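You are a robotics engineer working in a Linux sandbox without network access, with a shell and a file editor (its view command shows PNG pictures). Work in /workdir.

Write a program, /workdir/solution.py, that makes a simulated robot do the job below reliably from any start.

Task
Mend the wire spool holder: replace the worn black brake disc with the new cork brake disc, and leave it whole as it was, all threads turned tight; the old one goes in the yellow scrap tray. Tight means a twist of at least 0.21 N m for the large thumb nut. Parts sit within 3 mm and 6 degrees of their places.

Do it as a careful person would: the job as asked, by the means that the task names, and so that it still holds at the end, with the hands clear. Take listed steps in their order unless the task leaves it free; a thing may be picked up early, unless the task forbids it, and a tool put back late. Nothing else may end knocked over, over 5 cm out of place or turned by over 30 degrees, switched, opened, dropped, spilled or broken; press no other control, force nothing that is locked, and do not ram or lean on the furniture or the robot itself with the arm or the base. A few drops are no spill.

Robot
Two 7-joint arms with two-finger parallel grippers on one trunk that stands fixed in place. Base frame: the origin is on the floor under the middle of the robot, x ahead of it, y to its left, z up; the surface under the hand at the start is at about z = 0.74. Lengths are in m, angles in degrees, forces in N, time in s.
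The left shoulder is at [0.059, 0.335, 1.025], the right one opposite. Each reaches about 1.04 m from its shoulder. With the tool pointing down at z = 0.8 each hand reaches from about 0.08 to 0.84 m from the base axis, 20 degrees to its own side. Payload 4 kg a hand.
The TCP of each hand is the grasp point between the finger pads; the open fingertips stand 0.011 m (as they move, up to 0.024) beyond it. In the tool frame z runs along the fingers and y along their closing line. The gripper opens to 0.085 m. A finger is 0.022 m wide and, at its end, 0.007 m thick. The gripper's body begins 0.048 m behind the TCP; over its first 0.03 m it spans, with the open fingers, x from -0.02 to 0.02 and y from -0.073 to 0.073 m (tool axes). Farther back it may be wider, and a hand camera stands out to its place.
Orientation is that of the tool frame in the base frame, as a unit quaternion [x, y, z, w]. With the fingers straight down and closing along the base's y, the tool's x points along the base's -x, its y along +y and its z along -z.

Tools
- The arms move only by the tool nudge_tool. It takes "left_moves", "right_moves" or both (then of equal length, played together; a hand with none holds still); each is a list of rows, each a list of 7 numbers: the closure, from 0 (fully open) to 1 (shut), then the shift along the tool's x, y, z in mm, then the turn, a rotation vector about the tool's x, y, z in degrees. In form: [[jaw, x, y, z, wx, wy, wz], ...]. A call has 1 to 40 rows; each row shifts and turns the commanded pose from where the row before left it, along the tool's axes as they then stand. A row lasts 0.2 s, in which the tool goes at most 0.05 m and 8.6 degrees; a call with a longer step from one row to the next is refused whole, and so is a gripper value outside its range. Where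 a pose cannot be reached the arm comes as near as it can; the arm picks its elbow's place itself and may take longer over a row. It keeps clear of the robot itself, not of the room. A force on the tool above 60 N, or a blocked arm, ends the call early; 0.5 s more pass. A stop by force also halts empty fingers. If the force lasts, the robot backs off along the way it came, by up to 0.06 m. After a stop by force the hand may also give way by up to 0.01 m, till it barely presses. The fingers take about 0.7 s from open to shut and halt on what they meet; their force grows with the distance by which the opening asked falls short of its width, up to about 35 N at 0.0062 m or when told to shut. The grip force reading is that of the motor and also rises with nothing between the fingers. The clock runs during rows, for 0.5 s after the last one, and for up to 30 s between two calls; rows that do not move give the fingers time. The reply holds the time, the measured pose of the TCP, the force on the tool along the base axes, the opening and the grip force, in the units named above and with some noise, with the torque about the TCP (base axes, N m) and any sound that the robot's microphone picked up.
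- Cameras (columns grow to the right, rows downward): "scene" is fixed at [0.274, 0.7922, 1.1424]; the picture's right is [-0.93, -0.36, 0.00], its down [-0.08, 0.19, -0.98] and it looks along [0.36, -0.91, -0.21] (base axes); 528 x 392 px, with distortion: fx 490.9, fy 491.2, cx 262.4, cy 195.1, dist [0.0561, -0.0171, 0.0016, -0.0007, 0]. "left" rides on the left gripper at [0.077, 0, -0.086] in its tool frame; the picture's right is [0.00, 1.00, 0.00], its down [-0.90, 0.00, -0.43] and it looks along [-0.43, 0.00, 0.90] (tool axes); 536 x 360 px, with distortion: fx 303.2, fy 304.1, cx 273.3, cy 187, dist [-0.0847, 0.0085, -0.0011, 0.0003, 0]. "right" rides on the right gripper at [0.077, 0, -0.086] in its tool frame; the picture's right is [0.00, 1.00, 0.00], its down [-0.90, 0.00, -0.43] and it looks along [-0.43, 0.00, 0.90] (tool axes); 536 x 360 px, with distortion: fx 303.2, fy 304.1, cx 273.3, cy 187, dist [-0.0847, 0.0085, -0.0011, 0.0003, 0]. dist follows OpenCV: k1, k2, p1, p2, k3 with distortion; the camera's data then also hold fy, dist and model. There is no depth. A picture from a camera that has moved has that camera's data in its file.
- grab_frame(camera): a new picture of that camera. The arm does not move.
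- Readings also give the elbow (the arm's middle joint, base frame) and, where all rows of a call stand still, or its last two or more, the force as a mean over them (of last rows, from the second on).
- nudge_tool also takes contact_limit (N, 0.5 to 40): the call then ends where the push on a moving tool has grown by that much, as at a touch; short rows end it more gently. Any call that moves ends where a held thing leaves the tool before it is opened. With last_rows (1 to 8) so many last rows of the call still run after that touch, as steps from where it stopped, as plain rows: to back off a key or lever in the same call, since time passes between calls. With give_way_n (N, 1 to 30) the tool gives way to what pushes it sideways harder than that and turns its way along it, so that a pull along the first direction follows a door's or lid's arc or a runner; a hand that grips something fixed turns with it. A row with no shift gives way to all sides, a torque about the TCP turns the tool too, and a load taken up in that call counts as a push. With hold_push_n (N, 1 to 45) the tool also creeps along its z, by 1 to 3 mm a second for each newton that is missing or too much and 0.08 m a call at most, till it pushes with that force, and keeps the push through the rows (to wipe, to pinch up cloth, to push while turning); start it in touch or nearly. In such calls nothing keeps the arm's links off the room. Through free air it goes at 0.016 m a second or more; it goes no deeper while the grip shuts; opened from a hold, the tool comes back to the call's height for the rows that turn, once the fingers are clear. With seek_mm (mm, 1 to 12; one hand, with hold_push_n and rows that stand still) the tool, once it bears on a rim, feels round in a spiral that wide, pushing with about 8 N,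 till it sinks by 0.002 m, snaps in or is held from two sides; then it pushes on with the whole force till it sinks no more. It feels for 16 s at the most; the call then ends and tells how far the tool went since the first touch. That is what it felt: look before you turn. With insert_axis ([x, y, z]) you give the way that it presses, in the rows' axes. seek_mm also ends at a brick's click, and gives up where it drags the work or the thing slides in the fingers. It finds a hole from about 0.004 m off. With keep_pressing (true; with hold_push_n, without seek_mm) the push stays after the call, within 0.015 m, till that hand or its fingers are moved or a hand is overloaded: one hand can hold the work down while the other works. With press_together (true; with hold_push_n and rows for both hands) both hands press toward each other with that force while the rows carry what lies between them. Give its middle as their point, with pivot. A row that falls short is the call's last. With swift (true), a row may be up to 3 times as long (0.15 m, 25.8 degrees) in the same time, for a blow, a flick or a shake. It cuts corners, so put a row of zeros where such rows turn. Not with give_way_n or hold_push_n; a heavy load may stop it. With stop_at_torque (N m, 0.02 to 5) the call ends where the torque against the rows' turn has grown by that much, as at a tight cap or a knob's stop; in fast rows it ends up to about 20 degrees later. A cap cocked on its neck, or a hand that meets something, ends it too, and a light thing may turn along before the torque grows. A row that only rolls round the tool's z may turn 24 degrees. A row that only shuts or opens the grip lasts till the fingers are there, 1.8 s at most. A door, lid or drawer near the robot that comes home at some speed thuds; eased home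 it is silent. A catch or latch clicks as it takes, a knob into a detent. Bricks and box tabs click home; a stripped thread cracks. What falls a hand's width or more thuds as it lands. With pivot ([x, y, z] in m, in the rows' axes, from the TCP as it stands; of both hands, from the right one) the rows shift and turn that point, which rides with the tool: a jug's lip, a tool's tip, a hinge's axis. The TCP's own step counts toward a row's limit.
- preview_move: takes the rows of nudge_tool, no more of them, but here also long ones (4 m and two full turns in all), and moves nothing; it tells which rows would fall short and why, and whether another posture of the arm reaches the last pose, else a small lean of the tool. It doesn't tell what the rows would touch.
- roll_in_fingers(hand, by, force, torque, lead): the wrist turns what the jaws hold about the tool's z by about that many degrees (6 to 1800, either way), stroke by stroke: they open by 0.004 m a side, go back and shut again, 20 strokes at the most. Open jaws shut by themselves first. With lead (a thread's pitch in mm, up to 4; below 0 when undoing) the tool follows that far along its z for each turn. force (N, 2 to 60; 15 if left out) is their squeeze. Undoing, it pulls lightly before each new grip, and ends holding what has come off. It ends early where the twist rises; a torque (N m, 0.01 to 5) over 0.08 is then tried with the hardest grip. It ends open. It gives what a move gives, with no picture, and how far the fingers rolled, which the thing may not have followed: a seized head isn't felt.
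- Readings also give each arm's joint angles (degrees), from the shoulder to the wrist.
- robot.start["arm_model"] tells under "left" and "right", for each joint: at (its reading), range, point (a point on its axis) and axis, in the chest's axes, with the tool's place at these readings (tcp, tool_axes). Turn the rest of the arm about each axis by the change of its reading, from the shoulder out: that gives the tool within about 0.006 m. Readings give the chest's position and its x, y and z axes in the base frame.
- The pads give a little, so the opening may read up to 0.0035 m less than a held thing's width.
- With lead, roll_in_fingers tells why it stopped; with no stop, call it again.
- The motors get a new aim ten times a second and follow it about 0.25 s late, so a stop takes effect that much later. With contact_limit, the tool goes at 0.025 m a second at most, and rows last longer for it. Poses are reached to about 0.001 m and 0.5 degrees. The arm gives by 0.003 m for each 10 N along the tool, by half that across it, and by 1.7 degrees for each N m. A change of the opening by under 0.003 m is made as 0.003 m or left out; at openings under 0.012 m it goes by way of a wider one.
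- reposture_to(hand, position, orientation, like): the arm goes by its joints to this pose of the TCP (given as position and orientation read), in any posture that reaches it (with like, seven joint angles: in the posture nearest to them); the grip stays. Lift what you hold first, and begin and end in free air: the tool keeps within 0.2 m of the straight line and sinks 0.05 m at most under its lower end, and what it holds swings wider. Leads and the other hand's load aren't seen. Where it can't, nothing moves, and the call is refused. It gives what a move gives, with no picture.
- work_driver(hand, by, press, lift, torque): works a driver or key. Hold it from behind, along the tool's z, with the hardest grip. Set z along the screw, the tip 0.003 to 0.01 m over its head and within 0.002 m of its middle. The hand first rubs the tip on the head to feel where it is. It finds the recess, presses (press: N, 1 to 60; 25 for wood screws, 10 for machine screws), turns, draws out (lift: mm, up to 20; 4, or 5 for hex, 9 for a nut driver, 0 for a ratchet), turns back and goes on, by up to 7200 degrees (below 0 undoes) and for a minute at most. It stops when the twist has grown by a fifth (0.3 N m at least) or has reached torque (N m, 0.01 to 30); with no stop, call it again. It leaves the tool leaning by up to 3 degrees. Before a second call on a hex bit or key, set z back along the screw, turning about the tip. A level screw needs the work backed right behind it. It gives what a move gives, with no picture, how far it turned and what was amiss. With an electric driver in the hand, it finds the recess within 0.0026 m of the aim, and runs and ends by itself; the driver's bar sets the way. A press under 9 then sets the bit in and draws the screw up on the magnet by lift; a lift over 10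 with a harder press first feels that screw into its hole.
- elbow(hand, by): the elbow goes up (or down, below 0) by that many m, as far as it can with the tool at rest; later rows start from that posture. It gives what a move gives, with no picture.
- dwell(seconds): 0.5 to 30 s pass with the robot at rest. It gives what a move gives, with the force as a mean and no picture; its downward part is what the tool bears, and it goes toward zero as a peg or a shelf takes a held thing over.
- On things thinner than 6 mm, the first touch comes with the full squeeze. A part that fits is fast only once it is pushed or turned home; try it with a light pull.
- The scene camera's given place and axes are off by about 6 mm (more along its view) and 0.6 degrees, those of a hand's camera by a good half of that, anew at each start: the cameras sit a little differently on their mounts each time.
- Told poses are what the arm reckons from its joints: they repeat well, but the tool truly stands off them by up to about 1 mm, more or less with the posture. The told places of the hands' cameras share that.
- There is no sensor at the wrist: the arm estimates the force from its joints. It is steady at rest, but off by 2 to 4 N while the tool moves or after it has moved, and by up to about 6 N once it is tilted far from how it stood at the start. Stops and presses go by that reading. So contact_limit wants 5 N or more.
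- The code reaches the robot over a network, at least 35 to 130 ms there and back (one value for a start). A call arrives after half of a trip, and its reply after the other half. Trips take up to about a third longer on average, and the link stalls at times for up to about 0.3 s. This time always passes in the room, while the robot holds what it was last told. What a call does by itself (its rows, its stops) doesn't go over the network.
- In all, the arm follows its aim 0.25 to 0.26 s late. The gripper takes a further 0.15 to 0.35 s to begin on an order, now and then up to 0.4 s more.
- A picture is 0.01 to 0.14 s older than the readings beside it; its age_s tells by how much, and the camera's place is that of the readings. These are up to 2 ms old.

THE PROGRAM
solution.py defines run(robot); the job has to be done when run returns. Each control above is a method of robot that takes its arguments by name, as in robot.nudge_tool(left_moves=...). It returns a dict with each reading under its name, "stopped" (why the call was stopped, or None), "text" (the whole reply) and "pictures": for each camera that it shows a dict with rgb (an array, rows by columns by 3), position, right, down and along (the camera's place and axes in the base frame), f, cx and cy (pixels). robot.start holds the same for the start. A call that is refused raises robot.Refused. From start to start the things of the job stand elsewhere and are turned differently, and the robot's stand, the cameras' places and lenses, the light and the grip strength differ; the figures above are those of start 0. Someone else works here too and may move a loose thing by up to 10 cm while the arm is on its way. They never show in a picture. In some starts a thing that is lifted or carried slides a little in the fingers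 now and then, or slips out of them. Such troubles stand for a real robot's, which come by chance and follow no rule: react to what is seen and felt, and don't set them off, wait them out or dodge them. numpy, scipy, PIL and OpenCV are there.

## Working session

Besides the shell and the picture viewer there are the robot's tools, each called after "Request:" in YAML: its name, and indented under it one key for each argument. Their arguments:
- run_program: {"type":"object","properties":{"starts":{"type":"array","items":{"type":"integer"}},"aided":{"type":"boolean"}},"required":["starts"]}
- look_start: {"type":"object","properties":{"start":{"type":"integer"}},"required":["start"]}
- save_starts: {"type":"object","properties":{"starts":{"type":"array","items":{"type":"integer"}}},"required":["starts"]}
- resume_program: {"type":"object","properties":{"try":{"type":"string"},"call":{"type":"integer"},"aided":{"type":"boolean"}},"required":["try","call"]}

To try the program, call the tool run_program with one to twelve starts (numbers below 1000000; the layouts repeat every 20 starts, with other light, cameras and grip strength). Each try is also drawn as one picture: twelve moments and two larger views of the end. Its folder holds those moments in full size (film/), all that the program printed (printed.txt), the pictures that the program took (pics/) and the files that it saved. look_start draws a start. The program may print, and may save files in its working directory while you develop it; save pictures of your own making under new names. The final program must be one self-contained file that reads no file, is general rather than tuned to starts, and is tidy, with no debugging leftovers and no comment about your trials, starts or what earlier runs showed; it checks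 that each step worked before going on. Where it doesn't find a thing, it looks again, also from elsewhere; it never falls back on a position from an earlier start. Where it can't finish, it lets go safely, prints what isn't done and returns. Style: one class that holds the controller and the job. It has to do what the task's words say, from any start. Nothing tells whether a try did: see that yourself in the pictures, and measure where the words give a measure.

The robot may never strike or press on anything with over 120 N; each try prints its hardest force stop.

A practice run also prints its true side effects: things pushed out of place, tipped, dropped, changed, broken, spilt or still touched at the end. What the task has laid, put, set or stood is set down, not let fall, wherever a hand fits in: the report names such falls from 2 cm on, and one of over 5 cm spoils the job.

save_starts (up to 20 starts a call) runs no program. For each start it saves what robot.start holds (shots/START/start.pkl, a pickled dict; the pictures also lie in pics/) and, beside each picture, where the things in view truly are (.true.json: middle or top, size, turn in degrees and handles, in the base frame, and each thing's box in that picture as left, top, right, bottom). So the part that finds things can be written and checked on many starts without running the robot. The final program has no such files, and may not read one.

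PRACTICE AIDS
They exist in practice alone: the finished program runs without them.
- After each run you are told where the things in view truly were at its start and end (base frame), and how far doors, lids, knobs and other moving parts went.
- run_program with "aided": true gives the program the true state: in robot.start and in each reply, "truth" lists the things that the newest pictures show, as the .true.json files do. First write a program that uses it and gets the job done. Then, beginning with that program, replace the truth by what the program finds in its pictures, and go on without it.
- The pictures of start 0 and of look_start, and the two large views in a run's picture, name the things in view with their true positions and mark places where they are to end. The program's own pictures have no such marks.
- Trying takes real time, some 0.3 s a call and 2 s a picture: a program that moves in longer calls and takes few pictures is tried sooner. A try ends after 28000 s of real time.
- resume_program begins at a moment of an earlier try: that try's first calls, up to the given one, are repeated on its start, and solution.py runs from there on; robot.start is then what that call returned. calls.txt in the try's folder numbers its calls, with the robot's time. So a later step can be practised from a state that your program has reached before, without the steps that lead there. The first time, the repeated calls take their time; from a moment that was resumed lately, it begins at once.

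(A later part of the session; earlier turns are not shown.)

```bash
cd /workdir; cat src/15_shapes.py src/20_see.py
```

```text
    # ---------------------------------------------------------------- shapes

    @staticmethod
    def height(name):
        return PARTS[name].outline[-1][1]

    @staticmethod
    def radius(name):
        return max(radius for radius, _ in PARTS[name].outline)

    def depth(self, name, axis):
        """How far a part reaches below its middle."""
        lean = np.hypot(axis[0], axis[1])
        return max(radius * lean - (height - self.height(name) / 2) * axis[2] for radius, height in PARTS[name].outline)

    def resting(self, name, place, floor, axis=UP):
        """The pose, a middle and an axis, of a part that rests on a floor."""
        return SimpleNamespace(at=place * FLAT + (floor + self.depth(name, axis)) * UP, axis=axis)

    def seated(self, name):
        return self.resting(name, self.holder.at, PARTS[name].seat)

    def in_hand(self):
        position, axes = self.pose()
        return SimpleNamespace(at=position + axes @ self.held.at, axis=axes @ self.held.axis)

    @staticmethod
    def apart(first, second):
        return np.linalg.norm((first.at - second.at) * FLAT)

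    @staticmethod
    def lean(pose):
        return np.degrees(np.arccos(np.clip(pose.axis[2], -1.0, 1.0)))

    def local(self, frame, points):
        ahead = self.level(frame.yaw)
        return (points - frame.at) @ np.column_stack([ahead, np.cross(UP, ahead)])

    def world(self, frame, spots):
        ahead = self.level(frame.yaw)
        return frame.at + np.asarray(spots) @ np.array([ahead, np.cross(UP, ahead)])

    def within(self, frame, half, point):
        return (np.abs(self.local(frame, point)) < half).all()

    def floor_at(self, point):
        for frame, half, z in ((self.holder, FOOT_HALF, FOOT_Z), (self.tray, TRAY_HALF, TRAY_FLOOR_Z),
                               (self.board, self.board.half, BOARD_Z)):
            if frame and self.within(frame, half, point):
                return z
        return BENCH_Z

    def behind_board(self, points):
        return self.local(self.board, points)[..., 1] - self.board.half[1]

    @staticmethod
    def circle(axis, count):
        """Unit vectors all round an axis."""
        first = np.cross(axis, [1.0, 0.0, 0.0] if abs(axis[0]) < 0.7 else [0.0, 1.0, 0.0])
        first /= np.linalg.norm(first)
        turns = np.linspace(0, 2 * np.pi, count, endpoint=False)[:, None]
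        return np.cos(turns) * first + np.sin(turns) * np.cross(axis, first)

    def part_points(self, name, pose):
        ring, middle = self.circle(pose.axis, 12), self.height(name) / 2
        return np.vstack([pose.at + (height - middle) * pose.axis + radius * ring for radius, height in PARTS[name].outline])

    @staticmethod
    def block(xs, ys, zs):
        return np.stack(np.meshgrid(xs, ys, zs), -1).reshape(-1, 3)

    @staticmethod
    def tip(opening):
        """How far the fingertips stand beyond the TCP."""
        return np.interp(opening, [0.018, 0.03, 0.04, 0.05, 0.06, 0.07, 0.085],
                         [0.0241, 0.0234, 0.0224, 0.0211, 0.019, 0.0163, 0.0111])

    def finger_points(self, opening):
        """Points over one finger and its links, in the tool's frame."""
        tip, half = self.tip(opening), opening / 2
        return np.vstack([
            self.block([-PAD_HALF, 0, PAD_HALF], [half, half + 0.008], tip - np.linspace(0, 0.036, 4)),
            *[self.block([-0.0135, 0, 0.0135], half + 0.013 + out, tip - 0.03 - out) for out in np.linspace(0, 0.018, 5)],
            self.block([-0.0195, 0, 0.0195], [half + 0.002, half + 0.013], [tip - 0.04, tip - 0.055])])

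    def hand_points(self, opening):
        """Points over the fingers, the gripper, its camera and the wrist, in the tool's frame."""
        finger, knuckle, ring = self.finger_points(opening), max(opening / 2 + 0.03, 0.06), self.circle(UP, 18)
        return np.vstack([
            finger, finger * [1, -1, 1],
            self.block([-0.02, 0, 0.02], np.linspace(-knuckle, knuckle, 11), np.linspace(-0.05, -0.096, 5)),
            self.block([-0.055, -0.04], np.linspace(-0.022, 0.022, 4), np.linspace(-0.085, -0.12, 4)),
            self.block([0.07, 0.085, 0.1], np.linspace(-0.022, 0.022, 4), [-0.085, -0.11]),
            self.block([0.06, 0.09], np.linspace(-0.045, 0.045, 7), [-0.15, -0.19]),
            *[radius * ring + z * UP for radius, z in np.linspace((0.039, -0.1), (0.052, -0.36), 14)]])

    def on_foot(self, holder):
        things = {name: self.resting(name, holder.at, PARTS[name].seat) for name in ["spindle"] + self.stack}
        things["post"] = self.resting("post", self.world(holder, POST_AT), FOOT_Z)
        return things

    def solids(self, skip=()):
        """The round things that can hide others, with their poses."""
        things = {name: pose for name, pose in self.loose.items() if name not in self.fallen}
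        if self.holder:
            things.update(self.on_foot(self.holder))
        if self.held:
            things[self.held.name] = self.in_hand()
        return {name: pose for name, pose in things.items() if name not in skip}

    def round_edges(self, name, pose, eye):
        """Points along the rims and the outline of a round thing, and the edges' directions there."""
        part, middle = PARTS[name], self.height(name) / 2
        points, ways = [], []
        for radius, height in part.outline + [(part.hole, 0), (part.hole, 2 * middle)] * (part.hole > 0):
            ring = self.circle(pose.axis, int(16 + 1500 * radius))
            points.append(pose.at + (height - middle) * pose.axis + radius * ring)
            ways.append(np.cross(pose.axis, ring))
        towards = eye - pose.at - ((eye - pose.at) @ pose.axis) * pose.axis
        distance = np.linalg.norm(towards) + 1e-9
        for (radius, low), (upper, high) in zip(part.outline, part.outline[1:]):
            if radius == upper and high - low > 0.012:
                heights = np.arange(low + 0.003, high - 0.002, 0.002)[:, None]
                cosine = min(radius / distance, 1.0)
                for sine in np.sqrt(1 - cosine ** 2) * np.array([1, -1]):
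                    out = radius * (cosine * towards + sine * np.cross(pose.axis, towards)) / distance
                    points.append(pose.at + (heights - middle) * pose.axis + out)
                    ways.append(np.tile(pose.axis, (len(heights), 1)))
        return np.vstack(points), np.vstack(ways)

    def holder_edges(self, holder, eye):
        """The same for the holder: its foot's outline and all that stands on it."""
        corners = self.world(holder, FOOT_HALF * [[1, 1], [-1, 1], [-1, -1], [1, -1], [1, 1]])
        shares, edges = np.linspace(0.07, 0.93, 30)[:, None], []
        for start, end in zip(corners, corners[1:]):
            way = (end - start) / np.linalg.norm(end - start)
            z = BOARD_Z if np.cross(way, UP) @ (eye - start) > 0 else FOOT_Z - FOOT_BEVEL
            edges.append((start + shares * (end - start) + z * UP, np.tile(way, (len(shares), 1))))
        edges += [self.round_edges(name, pose, eye) for name, pose in self.on_foot(holder).items()]
        return tuple(np.vstack(column) for column in zip(*edges))

    # ---------------------------------------------------------------- measuring in pictures

    def look(self):
        """A new picture from the hand at rest, made ready for measuring."""
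        self.call("dwell", seconds=0.5)
        picture = self.call("grab_frame", camera="left")["pictures"]["left"]
        rgb = cv2.GaussianBlur(np.asarray(picture["rgb"], np.float32), (0, 0), 0.8)
        logs = np.log(rgb + 6.0)
        light = cv2.GaussianBlur(rgb.mean(2), (0, 0), 5.0)[..., None] + 40.0
        view = SimpleNamespace(
            lens=picture, eye=np.array(picture["position"], float),
            axes=np.column_stack([picture["right"], picture["down"], picture["along"]]),
            tint=logs[..., [0, 2]] - logs[..., [1]],
            slopes=[np.gradient(rgb, axis=axis) / light for axis in (1, 0)],
            clear=np.zeros(rgb.shape[:2], np.uint8))
        view.clear[4:-4, 4:-4] = 1
        position, axes = self.pose()
        for side in (1, -1):
            finger = self.finger_points(self.opening + 0.001) * [1, side, 1]
            for piece in (finger, np.vstack([finger[finger[:, 2] < -0.012], KNUCKLE * [1, side, 1]])):
                hull = cv2.convexHull(self.project(view, position + piece @ axes.T).astype(np.int32))
                cv2.fillConvexPoly(view.clear, hull, 0)
        view.clear = cv2.erode(view.clear, np.ones((5, 5), np.uint8))
        return view

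    def project(self, view, points, mount=None):
        """The pixels of points; those beside or behind the camera come out beyond the picture's border."""
        mount = self.mount if mount is None else mount
        seen = ((points - view.eye) @ view.axes - mount[:3]) @ Rotation.from_rotvec(mount[3:]).as_matrix()
        depth = np.maximum(seen[..., 2], np.hypot(seen[..., 0], seen[..., 1]) / 3 + 1e-6)
        x, y = seen[..., 0] / depth, seen[..., 1] / depth
        lens, square = view.lens, np.minimum(x * x + y * y, 1.7)
        k1, k2, p1, p2, k3 = lens.get("dist", [0.0] * 5)
        bend = 1 + square * (k1 + square * (k2 + square * k3))
        return np.stack([
            lens["cx"] + lens["f"] * (x * bend + 2 * p1 * x * y + p2 * (square + 2 * x * x)),
            lens["cy"] + lens.get("fy", lens["f"]) * (y * bend + 2 * p2 * x * y + p1 * (square + 2 * y * y))], -1)

    @staticmethod
    def sample(image, pixels):
        """An image's values at pixels, zero outside it."""
        values = cv2.remap(image, pixels.reshape(-1, pixels.shape[-2], 2).astype(np.float32), None, cv2.INTER_LINEAR)
        return values.reshape(pixels.shape[:-1] + image.shape[2:])

    def contrast(self, view, pixels, normals):
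        """How strong an edge runs through each pixel across the given normal."""
        across, down = (self.sample(slope, pixels) for slope in view.slopes)
        return np.linalg.norm(across * normals[..., :1] + down * normals[..., 1:], axis=-1)

    def balance(self, view):
        """Takes the board's colour from a picture: a common one that has the bench's common beside it."""
        bins = np.arange(-1.01, 1.02, 0.02)
        counts = cv2.GaussianBlur(np.histogram2d(*view.tint[view.clear > 0].T, bins=[bins, bins])[0], (0, 0), 1.5)
        bench = np.roll(counts, -np.round(np.array(TINTS["bench"][:2]) / 0.02).astype(int), (0, 1))
        near = bins[list(np.unravel_index((counts * (bench + 0.02 * counts)).argmax(), counts.shape))] + 0.01
        self.white = np.median(view.tint[np.linalg.norm(view.tint - near, axis=2) < 0.06], axis=0)

    def likeness(self, view, colour):
        """For each pixel, from 0 to 1, how near it is to one of TINTS."""
        *tint, spread = TINTS[colour]
        near = np.exp(-0.5 * ((view.tint - self.white - tint) ** 2).sum(2) / spread ** 2)
        return (near * view.clear).astype(np.float32)

    def mapped(self, view, colour, z):
        """The cells of GRID that show a colour, true for what lies at the height z."""
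        return self.sample(self.likeness(view, colour), self.project(view, GRID + z * UP)) > 0.4

    def patches(self, cells):
        """The patches that cells of GRID form, largest first, each as the rectangle round it."""
        cells = cv2.morphologyEx(cells.astype(np.uint8), cv2.MORPH_CLOSE, np.ones((3, 3), np.uint8))
        cells = cv2.morphologyEx(cells, cv2.MORPH_OPEN, np.ones((3, 3), np.uint8))
        found = []
        for outline in cv2.findContours(cells, cv2.RETR_EXTERNAL, cv2.CHAIN_APPROX_NONE)[0]:
            corners = GRID[0, 0] + CELL * cv2.boxPoints(cv2.minAreaRect(outline)) @ SIDEWAYS
            short, long = sorted(np.diff(corners[:3], axis=0), key=np.linalg.norm)
            found.append(SimpleNamespace(
                at=corners.mean(0), yaw=self.heading_of(long) % 180.0 - 180.0,
                half=(np.linalg.norm([long, short], axis=1) + CELL) / 2, area=cv2.contourArea(outline)))
        return sorted(found, key=lambda patch: -patch.area)

    def visible(self, view, points, solids):
        rays = view.eye - points
        lengths = np.linalg.norm(rays, axis=1)[:, None]
        shares = np.hstack([np.arange(0.001, 0.04, 0.0015) / lengths, np.linspace(0.04 / lengths, 0.97, 70)[..., 0].T])
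        steps = points[:, None] + shares[..., None] * rays[:, None]
        seen = self.sample(view.clear, self.project(view, points)) > 0
        for name, pose in solids.items():
            radii, heights = np.transpose(PARTS[name].outline)
            along = (steps - pose.at) @ pose.axis
            out = np.sqrt(np.maximum(((steps - pose.at) ** 2).sum(2) - along ** 2, 0))
            wall = np.interp(along + heights[-1] / 2, heights, radii, left=0, right=0)
            seen &= ~((out < wall - 0.0001) & (out > PARTS[name].hole + 0.0001)).any(1)
        return seen

    def fit(self, views, model, spread, search=()):
        """Finds the values at which a model's edges lie on those in the pictures.

        model(values, eye) gives the edges' points and directions, the solids that may hide them and the
        camera's mount. spread: how far from zero each value is expected; search: how far the first few are
        tried beforehand. Returns the values and the share of the visible edges that the pictures bear out.
        """
        spread = np.array(spread, float)
        values = np.zeros(len(spread))
        for reach in (3.0, 3.0, 2.0, 1.5):
            rates, gaps = [], []
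            for view in views:
                points, ways, solids, mount = model(values, view.eye)
                seen = self.visible(view, points, solids)
                if seen.sum() < 12:
                    continue
                pixels = self.project(view, points[seen], mount)
                along = self.project(view, (points + 0.0005 * ways)[seen], mount) - pixels
                normals = along[:, ::-1] * [1, -1] / (np.linalg.norm(along, axis=1)[:, None] + 1e-9)
                moved = [model(values + step, view.eye) for step in np.diag(spread / 50)]
                rate = np.stack([(self.project(view, each[0][seen], each[3]) - pixels) * 50 for each in moved], -1)
                shifts = self.best_shifts(view, pixels, normals, rate[..., :len(search)] * search / spread[:len(search)])
                rates.append(np.einsum("pik,pi->pk", rate, normals))
                gaps.append(self.edge_gaps(view, pixels + shifts, normals, reach) + (shifts * normals).sum(1))
            if not gaps:
                return values, 0.0
            rates, gaps, search = np.vstack(rates), np.concatenate(gaps), ()
            rates, found = rates[np.isfinite(gaps)], gaps[np.isfinite(gaps)]
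            weights = np.ones(len(found))
            for _ in range(7):
                step = np.linalg.solve(rates.T * weights @ rates + np.eye(len(spread)),
                                       rates.T * weights @ found - values / spread)
                weights = 1 / (1 + ((found - rates @ step) / (0.3 * reach)) ** 2)
            values = values + step * spread
        return values, (np.abs(found - rates @ step) < 0.9).sum() / len(gaps)

    def best_shifts(self, view, pixels, normals, spans):
        """Tries the mixtures of some ways to shift the pixels, each from -1 to 1, for the one that meets most edges."""
        ways = spans.shape[2]
        if not ways:
            return np.zeros_like(pixels)
        counts = np.ceil(np.linalg.norm(spans, axis=1).mean(0) / 1.5).clip(1, 40 if ways < 3 else 10).astype(int)
        tries = np.stack(np.meshgrid(*[np.linspace(-1, 1, 2 * count + 1) for count in counts]), -1).reshape(-1, ways)
        shifts = np.einsum("pik,tk->tpi", spans, tries)
        strength = self.contrast(view, pixels + shifts, normals)
        return shifts[(strength / (strength + 2 * EDGE)).mean(1).argmax()]

    def edge_gaps(self, view, pixels, normals, reach):
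        """How far along each normal the picture's edge lies, in pixels; infinite where there is none."""
        offsets = np.arange(-reach - 0.5, reach + 0.51, 0.5)
        strength = self.contrast(view, pixels[:, None] + offsets[:, None] * normals[:, None], normals[:, None])
        before, here, after = strength[:, :-2], strength[:, 1:-1], strength[:, 2:]
        peaks = (here >= before) & (here > after) & (here > EDGE)
        best = (peaks * np.sqrt(here) * np.exp(-(offsets[1:-1] / reach) ** 2)).argmax(1)
        before, here, after = (each[np.arange(len(best)), best] for each in (before, here, after))
        fine = 0.25 * (after - before) / np.maximum(2 * here - before - after, 1e-6)
        return np.where(peaks.any(1), offsets[1:-1][best] + fine, np.inf)

    def fit_part(self, view, name, pose, shifts, search=(), turns=()):
        """Fits a part that may have shifted along some vectors and turned about others, by about their lengths."""
        others, count = self.solids((name,)), len(shifts)

        def posed(values):
            turn = Rotation.from_rotvec(values[count:] @ np.reshape(turns, (-1, 3)))
            return SimpleNamespace(at=pose.at + values[:count] @ shifts, axis=turn.apply(pose.axis))

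        def model(values, eye):
            now = posed(values)
            return *self.round_edges(name, now, eye), {**others, name: now}, self.mount

        values, support = self.fit([view], model, np.ones(count + len(turns)), search)
        found = posed(values)
        found.support = support
        return found

    def fit_holder(self, views, place, yaw, search=(), with_mount=False):
        """Fits the holder with all that is on its spindle, and if asked the camera's mount as well."""
        others = self.solids(("spindle", "post", *self.stack))

        def posed(values):
            return SimpleNamespace(at=place + values[:2] @ SIDEWAYS, yaw=yaw + values[2],
                                   mount=self.mount + values[3:] if with_mount else self.mount)

        def model(values, eye):
            now = posed(values)
            return *self.holder_edges(now, eye), {**others, **self.on_foot(now)}, now.mount

        values, support = self.fit(views, model, [0.005, 0.005, 3.0] + ([0.003] * 3 + [0.007] * 3) * with_mount, search)
        found = posed(values)
        found.support = support
        return found

    def shows(self, view, name, pose):
        """Whether a fitted part is borne out by its edges and, if it stands, by the colour of its top."""
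        if pose.support < BORNE_OUT or self.lean(pose) > 45:
            return pose.support >= BORNE_OUT
        radius = (2 * PARTS[name].outline[-1][0] + PARTS[name].hole) / 3
        points = pose.at + self.height(name) / 2 * pose.axis + radius * self.circle(pose.axis, 36)
        points = points[self.visible(view, points, self.solids((name,)))]
        return len(points) > 5 and self.sample(self.likeness(view, name), self.project(view, points)).mean() > 0.2

    # ---------------------------------------------------------------- finding things

    def find_holder(self, view):
        for patch in self.patches(self.mapped(view, "foot", FOOT_Z)):
            if np.abs(patch.half - FOOT_HALF).max() < 0.025:
                holder = max((self.fit_holder([view], patch.at, patch.yaw + turn, (0.015, 0.015, 4.0))
                              for turn in (0, 90, 180, 270)), key=lambda each: each.support)
                if holder.support > BORNE_OUT:
                    return holder
        return None

    def find_tray(self, view):
        for patch in self.patches(self.mapped(view, "tray", (BOARD_Z + TRAY_RIM_Z) / 2)):
            if (patch.half > TRAY_HALF - 0.005).all() and (patch.half < TRAY_HALF + 0.02).all():
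                return patch
        return None

    def map_board(self, views):
        """Finds the board, and for each cell of GRID how far the bare board reaches round it."""
        cells = np.any([self.mapped(view, "board", BOARD_Z) for view in views], axis=0).astype(np.uint8)
        cells = cv2.morphologyEx(cells, cv2.MORPH_CLOSE, np.ones((5, 5), np.uint8))
        patches = self.patches(cv2.morphologyEx(cells, cv2.MORPH_OPEN, np.ones((9, 9), np.uint8)))
        if not patches:
            raise RuntimeError("the board is not in sight")
        self.board = patches[0]
        self.board.bare = CELL * cv2.distanceTransform(cells, cv2.DIST_L2, 5)

    def places_for(self, view, name):
        """Where a picture has patches that may be a part, the nearest to its last place first."""
        z, places = BOARD_Z + self.height(name), []
        size = max(self.radius(name), self.height(name) / 2)
        for patch in self.patches(self.mapped(view, name, z)):
            if 0.5 * size < patch.half[0] < 2.2 * size and self.behind_board(patch.at) < 0.05:
                ray = patch.at + z * UP - view.eye
                for floor in (FOOT_Z, TRAY_FLOOR_Z, BOARD_Z, BENCH_Z):
                    place = view.eye + ray * (floor + self.height(name) - view.eye[2]) / ray[2]
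                    if self.floor_at(place) == floor:
                        places.append(place * FLAT)
        last = self.loose.get(name, self.holder).at
        return sorted(places, key=lambda place: np.linalg.norm((place - last) * FLAT))[:6]

    def fit_any_way_up(self, view, name, place):
        """The best of all the ways in which a part can lie at about a place, upright being the likeliest."""
        floor, reach = self.floor_at(place), 1.5 + max(self.radius(name), self.height(name) / 2) / 0.005
        fits = [self.fit_part(view, name, self.resting(name, place, floor, axis), 0.005 * SIDEWAYS, (reach, reach))
                for axis in [UP] + [-UP] * (name in ONE_WAY_UP)]
        if max(fit.support for fit in fits) < 0.75:
            for lean, headings in ((20, range(0, 360, 45)), (90, range(0, 360 if name in ONE_WAY_UP else 180, 20))):
                for heading in headings:
                    axes = self.axes(heading, lean)
                    fits.append(self.fit_part(view, name, self.resting(name, place, floor, -axes[:, 2]),
                                              np.diag([0.005, 0.005, 0.001]), (reach, reach),
                                              [0.15 * axes[:, 0], (0.1 if lean < 90 else 0.01) * axes[:, 1]]))
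        return max(fits, key=lambda fit: fit.support + 0.12 * (abs(fit.axis[2]) == 1.0))

    def find_part(self, view, name):
        """The pose of a loose part in a picture, or None."""
        last = self.loose.get(name)
        if last and name not in self.fallen:
            turns = [0.1 * UP] * int(self.lean(last) > 5)
            pose = self.fit_part(view, name, last, 0.005 * SIDEWAYS, (2.0, 2.0), turns)
            if self.shows(view, name, pose):
                return pose
        for place in self.places_for(view, name):
            if name in self.fallen:
                pose = self.fit_any_way_up(view, name, place)
            else:
                upright = self.resting(name, place, self.floor_at(place))
                pose = self.fit_part(view, name, upright, 0.005 * SIDEWAYS, (3.0, 3.0))
            if self.shows(view, name, pose) and self.apart(pose, self.holder) > 0.02:
                return pose
        return None

    def find_on_spindle(self, view, name, underside):
        """The pose of a part that is on the spindle at about a height, or None."""
        pose = self.resting(name, self.holder.at, underside)
        found = self.fit_part(view, name, pose, np.diag([0.001, 0.001, 0.003]), (1.0, 1.0, 2.0))
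        fits = self.apart(found, pose) < 0.004 and abs(found.at[2] - pose.at[2]) < 0.005
        return found if fits and self.shows(view, name, found) else None

    def lookouts(self):
        """Goes from lookout to lookout and yields a picture from each."""
        if not self.held:
            self.set_jaw(FULL_OPENING)
        if self.aim[0][2] < LOOKOUT_Z - 0.01:
            self.move(self.aim[0] * FLAT + max(self.aim[0][2], OVER_Z) * UP)
            self.move((self.aim[0] + 0.4 * ([*LOOKOUTS[0][:2], 0.0] - self.aim[0])) * FLAT + LOOKOUT_Z * UP)
        for x, y, heading, tilt in LOOKOUTS:
            if not self.move([x, y, LOOKOUT_Z], heading, tilt):
                self.go_home()
                self.move([x, y, LOOKOUT_Z], heading, tilt)
            yield self.look()

    def search(self, what, find):
        """Looks from the lookouts until find gives something for a picture."""
        for view in self.lookouts():
            found = find(view)
            if found:
                return found
        raise RuntimeError(f"the {what} is not in sight")

    def miss(self, name, near, why):
        """Notes that a part is not where it should be, and ends the step."""
        if name in self.stack:
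            self.stack.remove(name)
        self.loose[name] = self.resting(name, near, self.floor_at(near))
        self.fallen.add(name)
        raise RuntimeError(why)
```

```bash
cd /workdir; cat src/30_plan.py src/40_hand.py
```

```text
    # ---------------------------------------------------------------- room and reach

    def room(self, points, skip=()):
        """The least distance from the points to the things on the bench, each taken as solid from its top down."""
        def beside_box(frame, half):
            out = np.abs(self.local(frame, points)) - half
            return np.where(out.max(1) > 0, np.linalg.norm(np.maximum(out, 0), axis=1), out.max(1))

        def beside_post(place, radius):
            return np.linalg.norm((points - place)[:, :2], axis=1) - radius

        things = [(beside_box(self.holder, FOOT_HALF), FOOT_Z),
                  (beside_post(self.world(self.holder, POST_AT), 0.009), POST_Z)]
        if "stack" not in skip:
            things += [(beside_post(self.holder.at, 0.018), PARTS["cork disc"].seat),
                       (beside_post(self.holder.at, 0.005), TIP_Z)]
            things += [(beside_post(self.holder.at, self.radius(name)), PARTS[name].seat + self.height(name))
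                       for name in self.stack]
        if self.tray:
            things.append((np.abs(beside_box(self.tray, TRAY_HALF - 0.0015)) - 0.0015, TRAY_RIM_Z))
        for name, pose in self.loose.items():
            if name not in skip:
                shape = self.part_points(name, pose)
                things.append((beside_post(pose.at, np.linalg.norm((shape - pose.at)[:, :2], axis=1).max()),
                               shape[:, 2].max()))
        least = min(np.hypot(np.maximum(beside, 0), np.maximum(points[:, 2] - top, 0)).min() for beside, top in things)
        # The leaflet stands behind the board and leans away from it.
        return min(least, (0.025 + 0.33 * (points[:, 2] - BENCH_Z) - self.behind_board(points)).min())

    def strain(self, position, axes):
        """How near a pose is to the limits of the arm: 0 at ease, 1 or more out of reach."""
        model = self.robot.start["arm_model"]["left"]
        shoulder, elbow, wrist = np.array(model["point"])[[1, 3, 5]]
        upper, fore = np.linalg.norm(elbow - shoulder), np.linalg.norm(wrist - elbow)
        way = (position - np.linalg.norm(model["tcp"] - wrist) * axes[:, 2]
               - shoulder - np.array(self.reading["chest position"]))
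        span = np.linalg.norm(way)
        far, near = (span - 0.58) / (upper + fore - 0.008 - 0.58), (0.38 - span) / 0.09
        if max(far, near) >= 1:
            return max(far, near)
        way /= span
        along = (span ** 2 + fore ** 2 - upper ** 2) / (2 * span)
        above = UP - way[2] * way
        forearm = (along * way - np.sqrt(fore ** 2 - along ** 2) * above / np.linalg.norm(above)) / fore
        return max(0.0, far, near, (np.degrees(np.arccos(forearm @ axes[:, 2])) - 95.0) / 20.0)

    @staticmethod
    def tilt_for(name):
        return 0.0 if name == "nut" else SLANT

    def grasp_at(self, name, pose, heading, tilt):
        """Where the TCP stands to hold a part: the pads' ends round its middle, but over its underside."""
        part, axes = PARTS[name], self.axes(heading, tilt)
        below = PAD_HALF * (abs(axes[2, 0]) + abs(axes[2, 2]))
        rise = max(0.0, below + part.lift - self.depth(name, pose.axis))
        return pose.at + rise * UP - (self.tip(part.width) - PAD_HALF) * axes[:, 2]

    def grasp_cost(self, name, pose, heading, tilt):
        position, axes = self.grasp_at(name, pose, heading, tilt), self.axes(heading, tilt)
        strain = max(self.strain(position, axes), self.strain(position + 0.06 * UP, axes))
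        if strain >= 1:
            return np.inf
        skip = (name, "stack") if self.apart(pose, self.holder) < 0.005 else (name,)
        room = self.room(position + self.hand_points(PARTS[name].width + PLAY) @ axes.T, skip)
        if room < 0.0015:
            return np.inf
        return strain ** 2 + abs(heading - HOME_HEADING) / 120 + 3 * max(0.0, 1 - room / 0.012) ** 2

    def best_grasp(self, name, pose, tilt, step=10.0):
        """The heading at which the hand best fits round a part, with its cost: infinite if none does."""
        cost, heading = min((self.grasp_cost(name, pose, heading, tilt), heading)
                            for heading in np.arange(-180.0, 91.0, step))
        return SimpleNamespace(cost=cost, heading=heading, tilt=tilt)

    def heading_for(self, name, pose, tilt):
        grasp = self.best_grasp(name, pose, tilt)
        if np.isinf(grasp.cost):
            raise RuntimeError(f"the hand does not fit round the {name}")
        return grasp.heading

    def free_spot(self, name, tilt):
        """An upright pose on the bare board, near the holder and in no other thing's way, and the heading for it."""
        spots, choices = GRID[::12, ::12][self.board.bare[::12, ::12] > self.radius(name) + 0.02], []
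        for spot in spots:
            pose = self.resting(name, spot, BOARD_Z)
            if self.apart(pose, self.holder) < 0.4 and self.floor_at(spot) == BOARD_Z:
                room = self.room(self.part_points(name, pose))
                if room > 0.02:
                    choices.append((4 * self.apart(pose, self.holder) + 40 * max(0.0, 0.05 - room), pose))
        least, best = np.inf, None
        for cost, pose in sorted(choices, key=lambda choice: choice[0]):
            if cost >= least:
                break
            grasps = [self.best_grasp(name, pose, each, 30.0) for each in dict.fromkeys((tilt, self.tilt_for(name)))]
            cost += sum(grasp.cost for grasp in grasps)
            if cost < least and self.leaves_way_to_cork(name, pose):
                least, best = cost, (pose, grasps[0].heading)
        if best is None:
            raise RuntimeError(f"there is no free place on the board for the {name}")
        return best

    def leaves_way_to_cork(self, name, pose):
        cork = self.loose.get("cork disc")
        if cork is None:
            return True
        before = self.best_grasp("cork disc", cork, SLANT, 30.0)
        self.loose[name] = pose
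        after = self.grasp_cost("cork disc", cork, before.heading, SLANT)
        del self.loose[name]
        return after <= before.cost + 0.2

    def travel(self, position, heading, tilt):
        """Goes up, across and down to a pose, as low as the things in between allow."""
        start, end = np.array([*self.aim[0], self.heading, self.tilt]), np.array([*position, heading, tilt])
        body = self.hand_points(max(self.opening, FULL_OPENING * (1 - self.jaw)))
        if self.held:
            body = np.vstack([body, self.part_points(self.held.name, self.held)])

        def stations(corners):
            return np.vstack([np.linspace(a, b, 2 + int(max(np.linalg.norm((b - a)[:2]) / 0.015, np.hypot(*(b - a)[3:]) / 5)))
                              for a, b in zip(corners, corners[1:])])

        def worst(corners):
            return max(self.strain(each[:3] * FLAT + OVER_Z * UP, self.axes(*each[3:])) for each in stations(corners))

        # Turn on the way, or else before or after it.
        corners = min([start, end], [start, np.r_[start[:3], end[3:]], end], [start, np.r_[end[:3], start[3:]], end],
                      key=lambda each: max(worst(each), 0.9) + 0.02 * len(each))
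        sweep = np.vstack([each[:3] * FLAT + body @ self.axes(*each[3:]).T for each in stations(corners)])
        z = max(min(start[2], end[2]), BOARD_Z + 0.02 - sweep[:, 2].min())
        sweep = sweep[sweep[:, 2] < 0.2]
        while z < TIP_Z + 0.1 and self.room(sweep + z * UP) < 0.01:
            z += 0.01
        legs = [np.r_[each[:2], z, each[3:]] for each in corners] + [end]
        for last, leg in zip([start] + legs, legs):
            if np.abs(leg - last).max() > 0.0002 and not self.move(leg[:3], *leg[3:]):
                raise RuntimeError("the arm did not get where it was sent")

    # ---------------------------------------------------------------- taking and laying down

    def hold(self, name, pose):
        position, axes = self.pose()
        self.held = SimpleNamespace(name=name, at=axes.T @ (pose.at - position), axis=axes.T @ pose.axis)
        self.loose.pop(name, None)
        if name in self.stack:
            self.stack.remove(name)

    def close_on(self, name, pose):
        self.open_to(0.0)
        if not -0.005 < self.opening - PARTS[name].width < 0.003:
            self.open_to(PARTS[name].width + PLAY)
            raise RuntimeError(f"the fingers did not close on the {name}")
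        self.hold(name, pose)

    def let_go(self):
        name, self.held = self.held.name, None
        self.open_to(PARTS[name].width + PLAY)

    def check_hold(self, view):
        """Measures where the part sits in the fingers; returns by how much that differs, or None if it is not seen."""
        name, before = self.held.name, self.in_hand()
        closing = self.pose()[1][:, 1]
        shifts = np.array([0.004 * np.cross(closing, UP), 0.004 * UP, 0.001 * closing])
        pose = self.fit_part(view, name, before, shifts, (2.0, 3.0))
        if not self.shows(view, name, pose):
            return None
        # The depth in a single picture is rough, so a small change of height counts for none.
        if abs(pose.at[2] - before.at[2]) < 0.002:
            pose.at[2] = before.at[2]
        self.hold(name, pose)
        return pose.at - before.at

    def tool_for(self, pose, heading, tilt):
        return pose.at - self.axes(heading, tilt) @ self.held.at

    def take(self, name, heading, tilt):
        """Takes a loose part if it is still where it was; else notes where it is now. Returns whether it is held."""
        def still_there(slack):
            pose = self.find_part(self.look(), name)
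            if pose is None:
                self.miss(name, self.loose[name].at, f"the {name} is no longer where it was")
            before, self.loose[name] = self.loose[name], pose
            return self.apart(pose, before) < slack and abs(pose.axis @ before.axis) > 0.98

        clear = 2 * self.depth(name, self.loose[name].axis) + 0.03
        self.set_jaw(PARTS[name].width + PLAY)
        self.travel(self.grasp_at(name, self.loose[name], heading, tilt) + clear * UP, heading, tilt)
        if not (still_there(0.008) and still_there(0.001)):
            return False
        position = self.grasp_at(name, self.loose[name], heading, tilt)
        self.move(position + clear * UP)
        self.creep_to(position[2])
        self.settle()
        if not still_there(0.003):
            self.move(position + clear * UP)
            return False
        self.close_on(name, self.loose[name])
        return True

    def pick(self, name):
        """Takes a loose part, upright and at the tilt that the spindle calls for."""
        for _ in range(8):
            pose = self.loose[name]
            grasp = self.best_grasp(name, pose, self.tilt_for(name))
            if self.lean(pose) > 8 or np.isinf(grasp.cost):
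                self.rearrange(name)
            elif self.take(name, grasp.heading, grasp.tilt):
                return
        raise RuntimeError(f"the {name} could not be taken")

    def rearrange(self, name):
        """Takes a part that has tipped or lies in a tight place as best it can, and stands it on a free spot."""
        pose, choices = self.loose[name], []
        for axis in [pose.axis] + [-pose.axis] * (name not in ONE_WAY_UP):
            lean = np.degrees(np.arccos(np.clip(axis[2], -1.0, 1.0)))
            headings = np.arange(-180.0, 91.0, 15.0) if abs(axis[2]) > 0.99 else [None]
            for way in (1, -1):
                for heading in headings:
                    heading = self.heading_of(way * axis) if heading is None else heading
                    for tilt in np.arange(TILTS[0], TILTS[1] + 1, 11.0):
                        after = float(np.clip(tilt + way * lean, *TILTS))
                        short = lean - abs(after - tilt)
                        # A flat part that is let go a little past its edge falls onto its face.
                        if short <= (25 if lean < 150 else 70):
                            cost = self.grasp_cost(name, pose, heading, tilt) + short / 25 + max(0.0, -min(tilt, after)) / 45
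                            choices.append((cost, heading, tilt, after))
        cost, heading, tilt, after = min(choices)
        if np.isinf(cost):
            raise RuntimeError(f"the hand does not fit round the {name}")
        if self.take(name, heading, tilt):
            self.park(after)

    def park(self, tilt):
        pose, heading = self.free_spot(self.held.name, tilt)
        self.set_down(pose.at, BOARD_Z, heading, tilt)

    def set_down(self, place, floor, heading, tilt):
        """Lowers the part in the hand till it rests, lets go and sees that it is there."""
        name = self.held.name
        pose = self.resting(name, place, floor, self.axes(heading, tilt) @ self.held.axis)
        self.travel(self.tool_for(pose, heading, tilt) + 0.05 * UP, heading, tilt)
        self.check_hold(self.look())
        for _ in range(2):
            self.feel(pose.at[2] - self.in_hand().at[2] - 0.012)
            if self.in_hand().at[2] - pose.at[2] < 0.004:
                break
            self.check_hold(self.look())
        if self.in_hand().at[2] - pose.at[2] > 0.012:
            raise RuntimeError(f"something is in the way where the {name} should go")
        self.loose[name] = self.resting(name, self.in_hand().at, floor)
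        self.let_go()
        self.move(self.aim[0] + (self.height(name) + 0.035) * UP)
        if self.lean(pose) > 30:
            self.fallen.add(name)
        found = self.find_part(self.look(), name)
        if found is None:
            self.miss(name, place, f"the {name} is not where it was set down")
        self.loose[name] = found
        self.fallen.discard(name)

    # ---------------------------------------------------------------- at the spindle

    def look_at_holder(self, tilt, heading=None):
        """Brings the hand over the spindle, measures anew where that stands, and returns the picture."""
        name = self.stack[-1] if self.stack else MENDED[0]
        for _ in range(4):
            facing = self.heading_for(name, self.seated(name), tilt) if heading is None else heading
            self.travel(self.grasp_at(name, self.seated(name), facing, tilt) * FLAT + OVER_Z * UP, facing, tilt)
            view = self.look()
            holder = self.fit_holder([view], self.holder.at, self.holder.yaw, (0.006, 0.006))
            if holder.support < BORNE_OUT:
                holder = self.find_holder(view) or self.search("holder", self.find_holder)
            before, self.holder = self.holder, holder
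            if self.apart(holder, before) < 0.003:
                if tilt:
                    self.holder.at = self.spindle_tip(view)
                return view
        raise RuntimeError("the holder does not stand still")

    def spindle_tip(self, view):
        """The spindle's place by the rim of its end alone, which lies as near the camera as a part in the hand."""
        ring, solids = self.circle(UP, 48), self.solids(("spindle",))

        def model(values, _):
            points = self.holder.at + values[:2] @ SIDEWAYS + TIP_Z * UP + (PARTS["spindle"].outline[-1][0] + values[2]) * ring
            return points, np.cross(UP, ring), solids, self.mount

        values, support = self.fit([view], model, [0.0007, 0.0007, 0.0002])
        return self.holder.at + values[:2] @ SIDEWAYS * (support > 0.7 and np.hypot(*values[:2]) < 0.0015)

    def lift_off(self):
        """Draws the part in the hand straight up till it is clear of the spindle."""
        for _ in range(3):
            short = TIP_Z + 0.012 - self.in_hand().at[2] + self.height(self.held.name) / 2
            if short < 0.004:
                return
            self.creep_to(self.aim[0][2] + short, 12.0)
            self.check_hold(self.look())
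        raise RuntimeError(f"the {self.held.name} does not come off the spindle")

    def take_off(self):
        """Takes the top part off the spindle."""
        name = self.stack[-1]
        self.set_jaw(PARTS[name].width + PLAY)
        if not self.find_on_spindle(self.look_at_holder(SLANT), name, PARTS[name].seat):
            self.miss(name, self.holder.at, f"the {name} is not on the spindle")
        position = self.grasp_at(name, self.seated(name), self.heading, SLANT)
        self.move(position * FLAT + OVER_Z * UP)
        self.creep_to(position[2])
        self.settle()
        self.close_on(name, self.seated(name))
        self.lift_off()

    def lower_onto_spindle(self, heading, rest):
        """Threads the part in the hand over the spindle, down to where its underside should come to rest."""
        name, tilt = self.held.name, self.tilt_for(self.held.name)

        def over(gap):
            return self.tool_for(self.resting(name, self.holder.at, TIP_Z + gap), heading, tilt)

        def gap():
            return self.in_hand().at[2] - self.height(name) / 2 - rest

        self.travel(over(0.02), heading, tilt)
        view = self.look()
        slid = self.check_hold(view)
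        if slid is None or np.linalg.norm(slid * FLAT) > 0.004 or abs(slid[2]) > 0.4 * self.height(name):
            raise RuntimeError(f"the {name} has slid in the fingers")
        if not tilt:
            holder = self.fit_holder([view], self.holder.at, self.holder.yaw, (0.004, 0.004))
            if holder.support < BORNE_OUT:
                raise RuntimeError("the holder is no longer where it was")
            self.holder = holder
        self.move(over(0.005))
        self.settle(self.held.at)
        for _ in range(4):
            self.feel(-gap() - 0.008)
            if gap() > 0.003:
                self.check_hold(self.look())
            if gap() < -0.006:
                break
            if gap() <= 0.003:
                return
            self.play([[self.jaw] + STILL] * 5, hold_push_n=5.0, seek_mm=3.0, insert_axis=(-self.pose()[1][2]).tolist())
            self.aim_here()
        raise RuntimeError(f"the {name} does not go onto the spindle")

    def put_on(self, name):
        self.pick(name)
        self.lower_onto_spindle(self.heading_for(name, self.seated(name), SLANT), PARTS[name].seat)
        self.let_go()
        self.stack.append(name)
        self.creep_to(OVER_Z, 12.0)
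        if not self.find_on_spindle(self.look_at_holder(SLANT), name, PARTS[name].seat):
            self.miss(name, self.holder.at, f"the {name} does not sit on the spindle")

    # ---------------------------------------------------------------- the thumb nut

    def reach_round_nut(self, heading):
        """Sets the open fingers round the nut on the spindle; returns its pose."""
        if self.wrist_flipped():
            self.go_home()
        self.set_jaw(PARTS["nut"].width + PLAY)
        view = self.look_at_holder(0.0, heading)
        fits = [self.find_on_spindle(view, "nut", PARTS["nut"].seat + turns * PITCH) for turns in (0, 3, THREAD_TURNS)]
        if not any(fits):
            self.miss("nut", self.holder.at, "the nut is not on the spindle")
        nut = max(filter(None, fits), key=lambda fit: fit.support)
        position = self.grasp_at("nut", nut, heading, 0.0)
        self.move(position * FLAT + OVER_Z * UP)
        self.creep_to(position[2])
        self.settle()
        return nut

    def thread_holds(self):
        """Tries with a light pull whether the nut in the fingers is on its thread."""
        start = self.aim[0]
        held = self.feel(0.009, 6.0) < 0.004
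        if held:
            self.move(start, step=0.005)
        return held

    def regrip(self, heading):
        self.open_to(PARTS["nut"].width + PLAY)
        self.roll(heading)

    def undo_nut(self):
        """Unscrews the nut and lifts it off."""
        nut = self.reach_round_nut(STROKE[0])
        turns = (nut.at[2] - self.seated("nut").at[2]) / PITCH
        above = self.pose()[0][2] - nut.at[2]
        for _ in range(11):
            self.open_to(0.0)
            turns += self.roll(STROKE[1], PITCH) / 360
            if turns > THREAD_TURNS - 1.0 and not self.thread_holds():
                self.hold("nut", SimpleNamespace(at=self.pose()[0] - above * UP, axis=UP))
                self.lift_off()
                self.roll(HOME_HEADING)
                return
            self.regrip(STROKE[0])
        raise RuntimeError("the nut does not come off its thread")

    def start_nut(self):
        """Sets the nut on the spindle, starts it on its thread and runs it nearly down."""
        if self.wrist_flipped():
            self.go_home()
        self.pick("nut")
        self.travel(self.tool_for(self.resting("nut", self.holder.at, TIP_Z + 0.02), HOME_HEADING, 0.0), HOME_HEADING, 0.0)
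        self.roll(STROKE[1])
        self.lower_onto_spindle(STROKE[1], PARTS["nut"].seat + THREAD_TURNS * PITCH)
        self.held = None
        self.stack.append("nut")
        for _ in range(3):
            self.move(self.aim[0] - 0.0007 * UP)
            turns = self.roll(STROKE[0], PITCH) / 360
            if self.thread_holds():
                break
            self.feel(-0.015)
            self.regrip(STROKE[1])
            self.open_to(0.0)
        else:
            self.open_to(PARTS["nut"].width + PLAY)
            raise RuntimeError("the nut does not catch its thread")
        for _ in range(8):
            if turns + (STROKE[1] - STROKE[0]) / 360 > THREAD_TURNS - 0.4:
                break
            self.regrip(STROKE[1])
            self.open_to(0.0)
            turns += self.roll(STROKE[0], PITCH) / 360
        self.open_to(PARTS["nut"].width + PLAY)
        self.creep_to(OVER_Z, 12.0)

    def tighten_nut(self):
        """Turns the nut until it bears the twist twice running, and sees that it is down on the stack."""
        self.reach_round_nut(0.0)
        borne = False
        for twist in TWISTS:
            reply = self.call("roll_in_fingers", hand="left", by=720, lead=1000 * PITCH, force=15, torque=twist)
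            before, borne = borne, "rose to the torque" in (reply["stopped"] or "")
            if before and borne:
                break
        self.aim_here()
        self.open_to(PARTS["nut"].width + PLAY)
        self.creep_to(OVER_Z, 12.0)
        nut = self.find_on_spindle(self.look_at_holder(0.0, HOME_HEADING), "nut", PARTS["nut"].seat)
        self.tight = bool(borne and nut and nut.at[2] - self.seated("nut").at[2] < 0.002)
        if not self.tight:
            raise RuntimeError("the nut is not tight")
```

```bash
cd /workdir; cat src/50_job.py; echo ------; cat dev/vt.py; echo -----; cat dev/pm.py; echo ----; cat dev/tail.py; ls dev; nproc
```

```text
    # ---------------------------------------------------------------- the job

    def survey(self):
        """Finds the holder, calibrates the camera on it, and finds the board, the tray and the cork disc."""
        self.play(self.rows_between(self.pose("right"), (np.array([0.32, -0.32, 1.2]), self.axes(150.0, 0.0)), 0.0), "right")
        self.go_home()
        views, self.holder, self.mount = [], None, np.zeros(6)
        for view in self.lookouts():
            views.append(view)
            if self.holder is None:
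                self.balance(view)
                self.holder = self.find_holder(view)
            if self.holder and len(views) > 1:
                break
        else:
            raise RuntimeError("the holder is not in sight")
        self.map_board(views)
        heading = self.heading_for("spring", self.seated("spring"), SLANT)
        for back, heading, tilt in ((0.07, heading, SLANT), (0, HOME_HEADING, 0.0), (0, 20.0, 0.0), (0, STROKE[0], 0.0)):
            self.travel(self.holder.at - back * self.level(heading) + OVER_Z * UP, heading, tilt)
            views.append(self.look())
        holder = max((self.fit_holder(views[-4:], self.holder.at, self.holder.yaw + turn, (0.014, 0.014), True)
                      for turn in (0, 180)), key=lambda each: each.support)
        self.mount = holder.mount
        holder = self.fit_holder(views[-5:], holder.at, holder.yaw, (0.002, 0.002), True)
        if holder.support < BORNE_OUT:
            raise RuntimeError("the holder does not look as it should")
        self.holder, self.mount = holder, holder.mount
        self.map_board(views)

        def find_cork(view):
            return self.find_part(view, "cork disc")

        self.tray = next(filter(None, map(self.find_tray, views)), None) or self.search("tray", self.find_tray)
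        self.loose["cork disc"] = next(filter(None, map(find_cork, views)), None) or self.search("cork disc", find_cork)

    def in_tray(self, name):
        pose = self.loose.get(name)
        return bool(pose) and self.within(self.tray, TRAY_HALF - 0.6 * self.radius(name), pose.at)

    def scrap(self):
        """Lays the worn disc, which is in the hand, in the tray."""
        for _ in range(4):
            heading = self.heading_for("worn disc", self.resting("worn disc", self.tray.at, TRAY_FLOOR_Z), TRAY_SLANT)
            self.travel(self.tray.at - 0.08 * self.level(heading) + (OVER_Z + 0.02) * UP, heading, TRAY_SLANT)
            before, self.tray = self.tray, self.find_tray(self.look()) or self.search("tray", self.find_tray)
            if self.apart(self.tray, before) < 0.015:
                self.set_down(self.tray.at, TRAY_FLOOR_Z, heading, TRAY_SLANT)
                return
        raise RuntimeError("the tray does not stand still")

    def recover(self):
        """After a step that did not work: gets clear, looks where things are, and empties the hand."""
        self.aim_here()
        if self.held and self.apart(self.in_hand(), self.holder) < 0.01:
            self.lift_off()
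        elif not self.held and self.opening < 0.045:
            self.open_to(0.045)
        self.move(self.aim[0] * FLAT + max(self.aim[0][2], OVER_Z) * UP, step=0.005, contact_limit=20.0)
        self.go_home()
        view = self.look()
        self.holder = self.find_holder(view) or self.search("holder", self.find_holder)
        self.tray = self.find_tray(view) or self.tray
        for name in set(self.loose) - self.fallen:
            self.loose[name] = self.find_part(view, name) or self.loose[name]
        if self.held:
            self.park(float(np.clip(np.degrees(np.arctan2(self.held.axis[0], -self.held.axis[2])), *TILTS)))
        if not self.fallen:
            self.set_jaw(FULL_OPENING)
            self.look_at_holder(SLANT)

    def find_fallen(self, name):
        """Looks for a part on the spindle, round its last place, and from the lookouts."""
        def find(view):
            return self.find_part(view, name)

        self.set_jaw(FULL_OPENING)
        view = self.look_at_holder(SLANT)
        rests = [PARTS[name].seat] + [PARTS[name].seat + THREAD_TURNS * PITCH] * (name == "nut")
        if any(self.find_on_spindle(view, name, rest) for rest in rests):
            self.stack.append(name)
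            del self.loose[name]
        else:
            pose = self.find_on_spindle(view, name, SHOULDER_Z) or self.look_round(name) or self.search(name, find)
            self.loose[name] = pose
            if self.apart(pose, self.holder) > 0.02:
                self.loose[name] = self.look_round(name) or pose
        self.fallen.discard(name)

    def look_round(self, name):
        """Looks for a loose part from close above its last place."""
        place = self.loose[name].at * FLAT + OVER_Z * UP
        for heading, tilt in ((HOME_HEADING, 35.0), (-40.0, 35.0), (-150.0, 10.0), (20.0, 35.0)):
            axes = self.axes(heading, tilt)
            if self.strain(place, axes) < 0.9 and self.room(place + self.hand_points(FULL_OPENING) @ axes.T) > 0.01:
                self.travel(place, heading, tilt)
                pose = self.find_part(self.look(), name)
                if pose:
                    return pose
        return None

    def check_scrap(self):
        """Sees from above, with the hand clear, whether the worn disc still lies in the tray."""
        def find_both(view):
            self.tray = self.find_tray(view) or self.tray
            return self.find_part(view, "worn disc")

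        self.loose["worn disc"] = self.search("worn disc", find_both)
        return self.in_tray("worn disc")

    def next_step(self):
        """Does what is due; returns whether the job is done."""
        if self.fallen:
            self.find_fallen(min(self.fallen))
        elif self.stack != MENDED[:len(self.stack)]:
            self.undo_nut() if self.stack[-1] == "nut" else self.take_off()
            self.scrap() if self.held.name == "worn disc" else self.park(self.tilt_for(self.held.name))
        elif not self.in_tray("worn disc"):
            self.pick("worn disc")
            self.scrap()
        elif self.stack != MENDED:
            self.start_nut() if MENDED[len(self.stack)] == "nut" else self.put_on(MENDED[len(self.stack)])
        elif not self.tight:
            self.tighten_nut()
        else:
            return self.check_scrap()
        return False

    def give_up(self):
        """Sets down what is in the hand, draws back and says what is left to do."""
        try:
            self.aim_here()
            if self.held:
                self.feel(BENCH_Z - self.in_hand().at[2])
                self.let_go()
            elif self.opening < 0.045:
                self.open_to(0.045)
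            self.move(self.aim[0] * FLAT + max(self.aim[0][2], OVER_Z + 0.03) * UP, step=0.005, contact_limit=20.0)
        except RuntimeError as trouble:
            print(f"While letting go: {trouble}.")
        left = [f"the {name} is not back on the spindle" for name in MENDED[1:] if name not in self.stack]
        left += ["the cork disc is not fitted"] * ("cork disc" not in self.stack)
        left += ["the worn disc is not in the tray"] * (not self.in_tray("worn disc"))
        left += ["the nut has not been tightened"] * (not self.tight)
        print("Not done: " + "; ".join(left or ["the last check"]) + ".")

    def mend(self):
        surveyed, setbacks, shaken = False, 0, False
        for _ in range(60):
            try:
                if not surveyed:
                    self.survey()
                    surveyed = True
                elif shaken:
                    self.recover()
                elif self.next_step():
                    print("The cork disc is fitted, the nut is tight and the worn disc lies in the tray.")
                    return
                shaken = False
            except RuntimeError as trouble:
                print(f"Setback: {trouble}.")
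                setbacks, shaken = setbacks + 1, True
                if setbacks > MOST_SETBACKS:
                    break
        self.give_up()


def run(robot):
    SpoolHolderRepair(robot).mend()
------
"""offline vision harness"""
import os
os.environ['OMP_NUM_THREADS']=os.environ['OPENBLAS_NUM_THREADS']='1'
import sys, pickle, glob, time, numpy as np, cv2
cv2.setNumThreads(1)
src=''.join(open('/workdir/src/'+f).read() for f in sorted(os.listdir('/workdir/src')) if f.endswith('.py'))
open('/workdir/dev/all.py','w').write(src)
exec(compile(src,'/workdir/dev/all.py','exec'))
np.set_printoptions(suppress=True, precision=2, linewidth=200)
NAMES = {'nut': 'large thumb nut', 'spring': 'brake spring', 'collar': 'red clamp collar', 'spool': 'small blue spool', 'plate': 'brass carrier plate', 'worn disc': 'worn black brake disc', 'cork disc': 'cork brake disc'}
class Fake:
    Refused=KeyError
    def __init__(s): s.start=pickle.load(open('/workdir/shots/0/start.pkl','rb'))
    def grab_frame(s,camera): return dict(s.D['rep'],pictures={'left':s.D['pic']},stopped=None)
    def dwell(s,seconds): return dict(s.D['rep'],stopped=None)
def newjob(): return SpoolHolderRepair(Fake())
def load(j,f):
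    D=j.robot.D=pickle.load(open(f,'rb')); j.stack=list(D['stack']); j.held=D['held']
    for k,v in D.get('state',{}).items(): setattr(j,k,v)
    v=j.look(); v.D=D; return v
def truth_holder(D):
    t=D['truth']['spool holder foot']; return SimpleNamespace(at=np.array(t['centre'])*FLAT,yaw=t['yaw'])
def draw(j,v,pts,solids,scale=3,crop=None):
    im=np.ascontiguousarray(v.lens['rgb'][...,::-1]).copy()
    c,_=cv2.findContours(v.clear,cv2.RETR_LIST,cv2.CHAIN_APPROX_NONE)
    im=cv2.resize(im,None,fx=scale,fy=scale,interpolation=cv2.INTER_CUBIC)
    cv2.polylines(im,[((k+.5)*scale).astype(np.int32) for k in c],True,(255,0,255),1)
    u=j.project(v,pts[j.visible(v,pts,solids)])
    for p in u: cv2.circle(im,tuple(int(x*16) for x in (p+.5)*scale-.5),16,(0,255,0),-1,cv2.LINE_AA,4)
    if crop:
        c=(u.mean(0)*scale).astype(int); im=cv2.getRectSubPix(im,(crop,crop),(float(c[0]),float(c[1])))
    return im
-----
import sys, pickle, numpy as np, cv2, os
out, cols, scale = sys.argv[1], int(sys.argv[2]), float(sys.argv[3])
ims=[]
for f in sys.argv[4:]:
    im=np.ascontiguousarray(pickle.load(open(f,'rb'))['pic']['rgb'][...,::-1])
    im=cv2.resize(im,(int(536*scale),int(360*scale)),interpolation=cv2.INTER_AREA if scale<1 else cv2.INTER_CUBIC)
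    cv2.putText(im,os.path.basename(f)[:-4],(4,14),0,.45,(255,255,255),1); ims.append(im)
while len(ims)%cols: ims.append(ims[0]*0)
cv2.imwrite(out,np.vstack([np.hstack(ims[i:i+cols]) for i in range(0,len(ims),cols)]))
----

    def log(self, *a):
        print(self.reading['clock'], *a)
    _call = call
    def call(self, control, **kw):
        rep = self._call(control, **kw)
        if control != 'grab_frame':
            self.log(control, len(kw.get('left_moves', [])), rep['left_position'], 'F', rep['left_force'], 'T', rep['left_wrist_torque'], 'w', rep['left_gripper_width'], (rep['stopped'] or '')[:150], *[(k, rep[k]) for k in rep if k not in self.robot.start and k not in ('left_mean force', 'truth', 'right_mean force', 'pictures') and 'stopped in' not in k])
        return rep
    def true(self, n):
        return [t for t in self.call('grab_frame', camera='left')['truth'] if t['name'] == n]
np.set_printoptions(suppress=True, precision=4, linewidth=200)
def run(robot):
    job = SpoolHolderRepair(robot)
    job.aim_here()
    job.go()
all.py
base.py
cal.pkl
col.py
e1.py
e2.py
e3.py
e4.py
e5.py
e6.py
e7.py
hand.py
job1.py
mos.py
plan8.py
plan_test.py
pm.py
tail.py
top.py
v1.py
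v2.py
v3.py
v4.py
v5.py
vt.py
2
```

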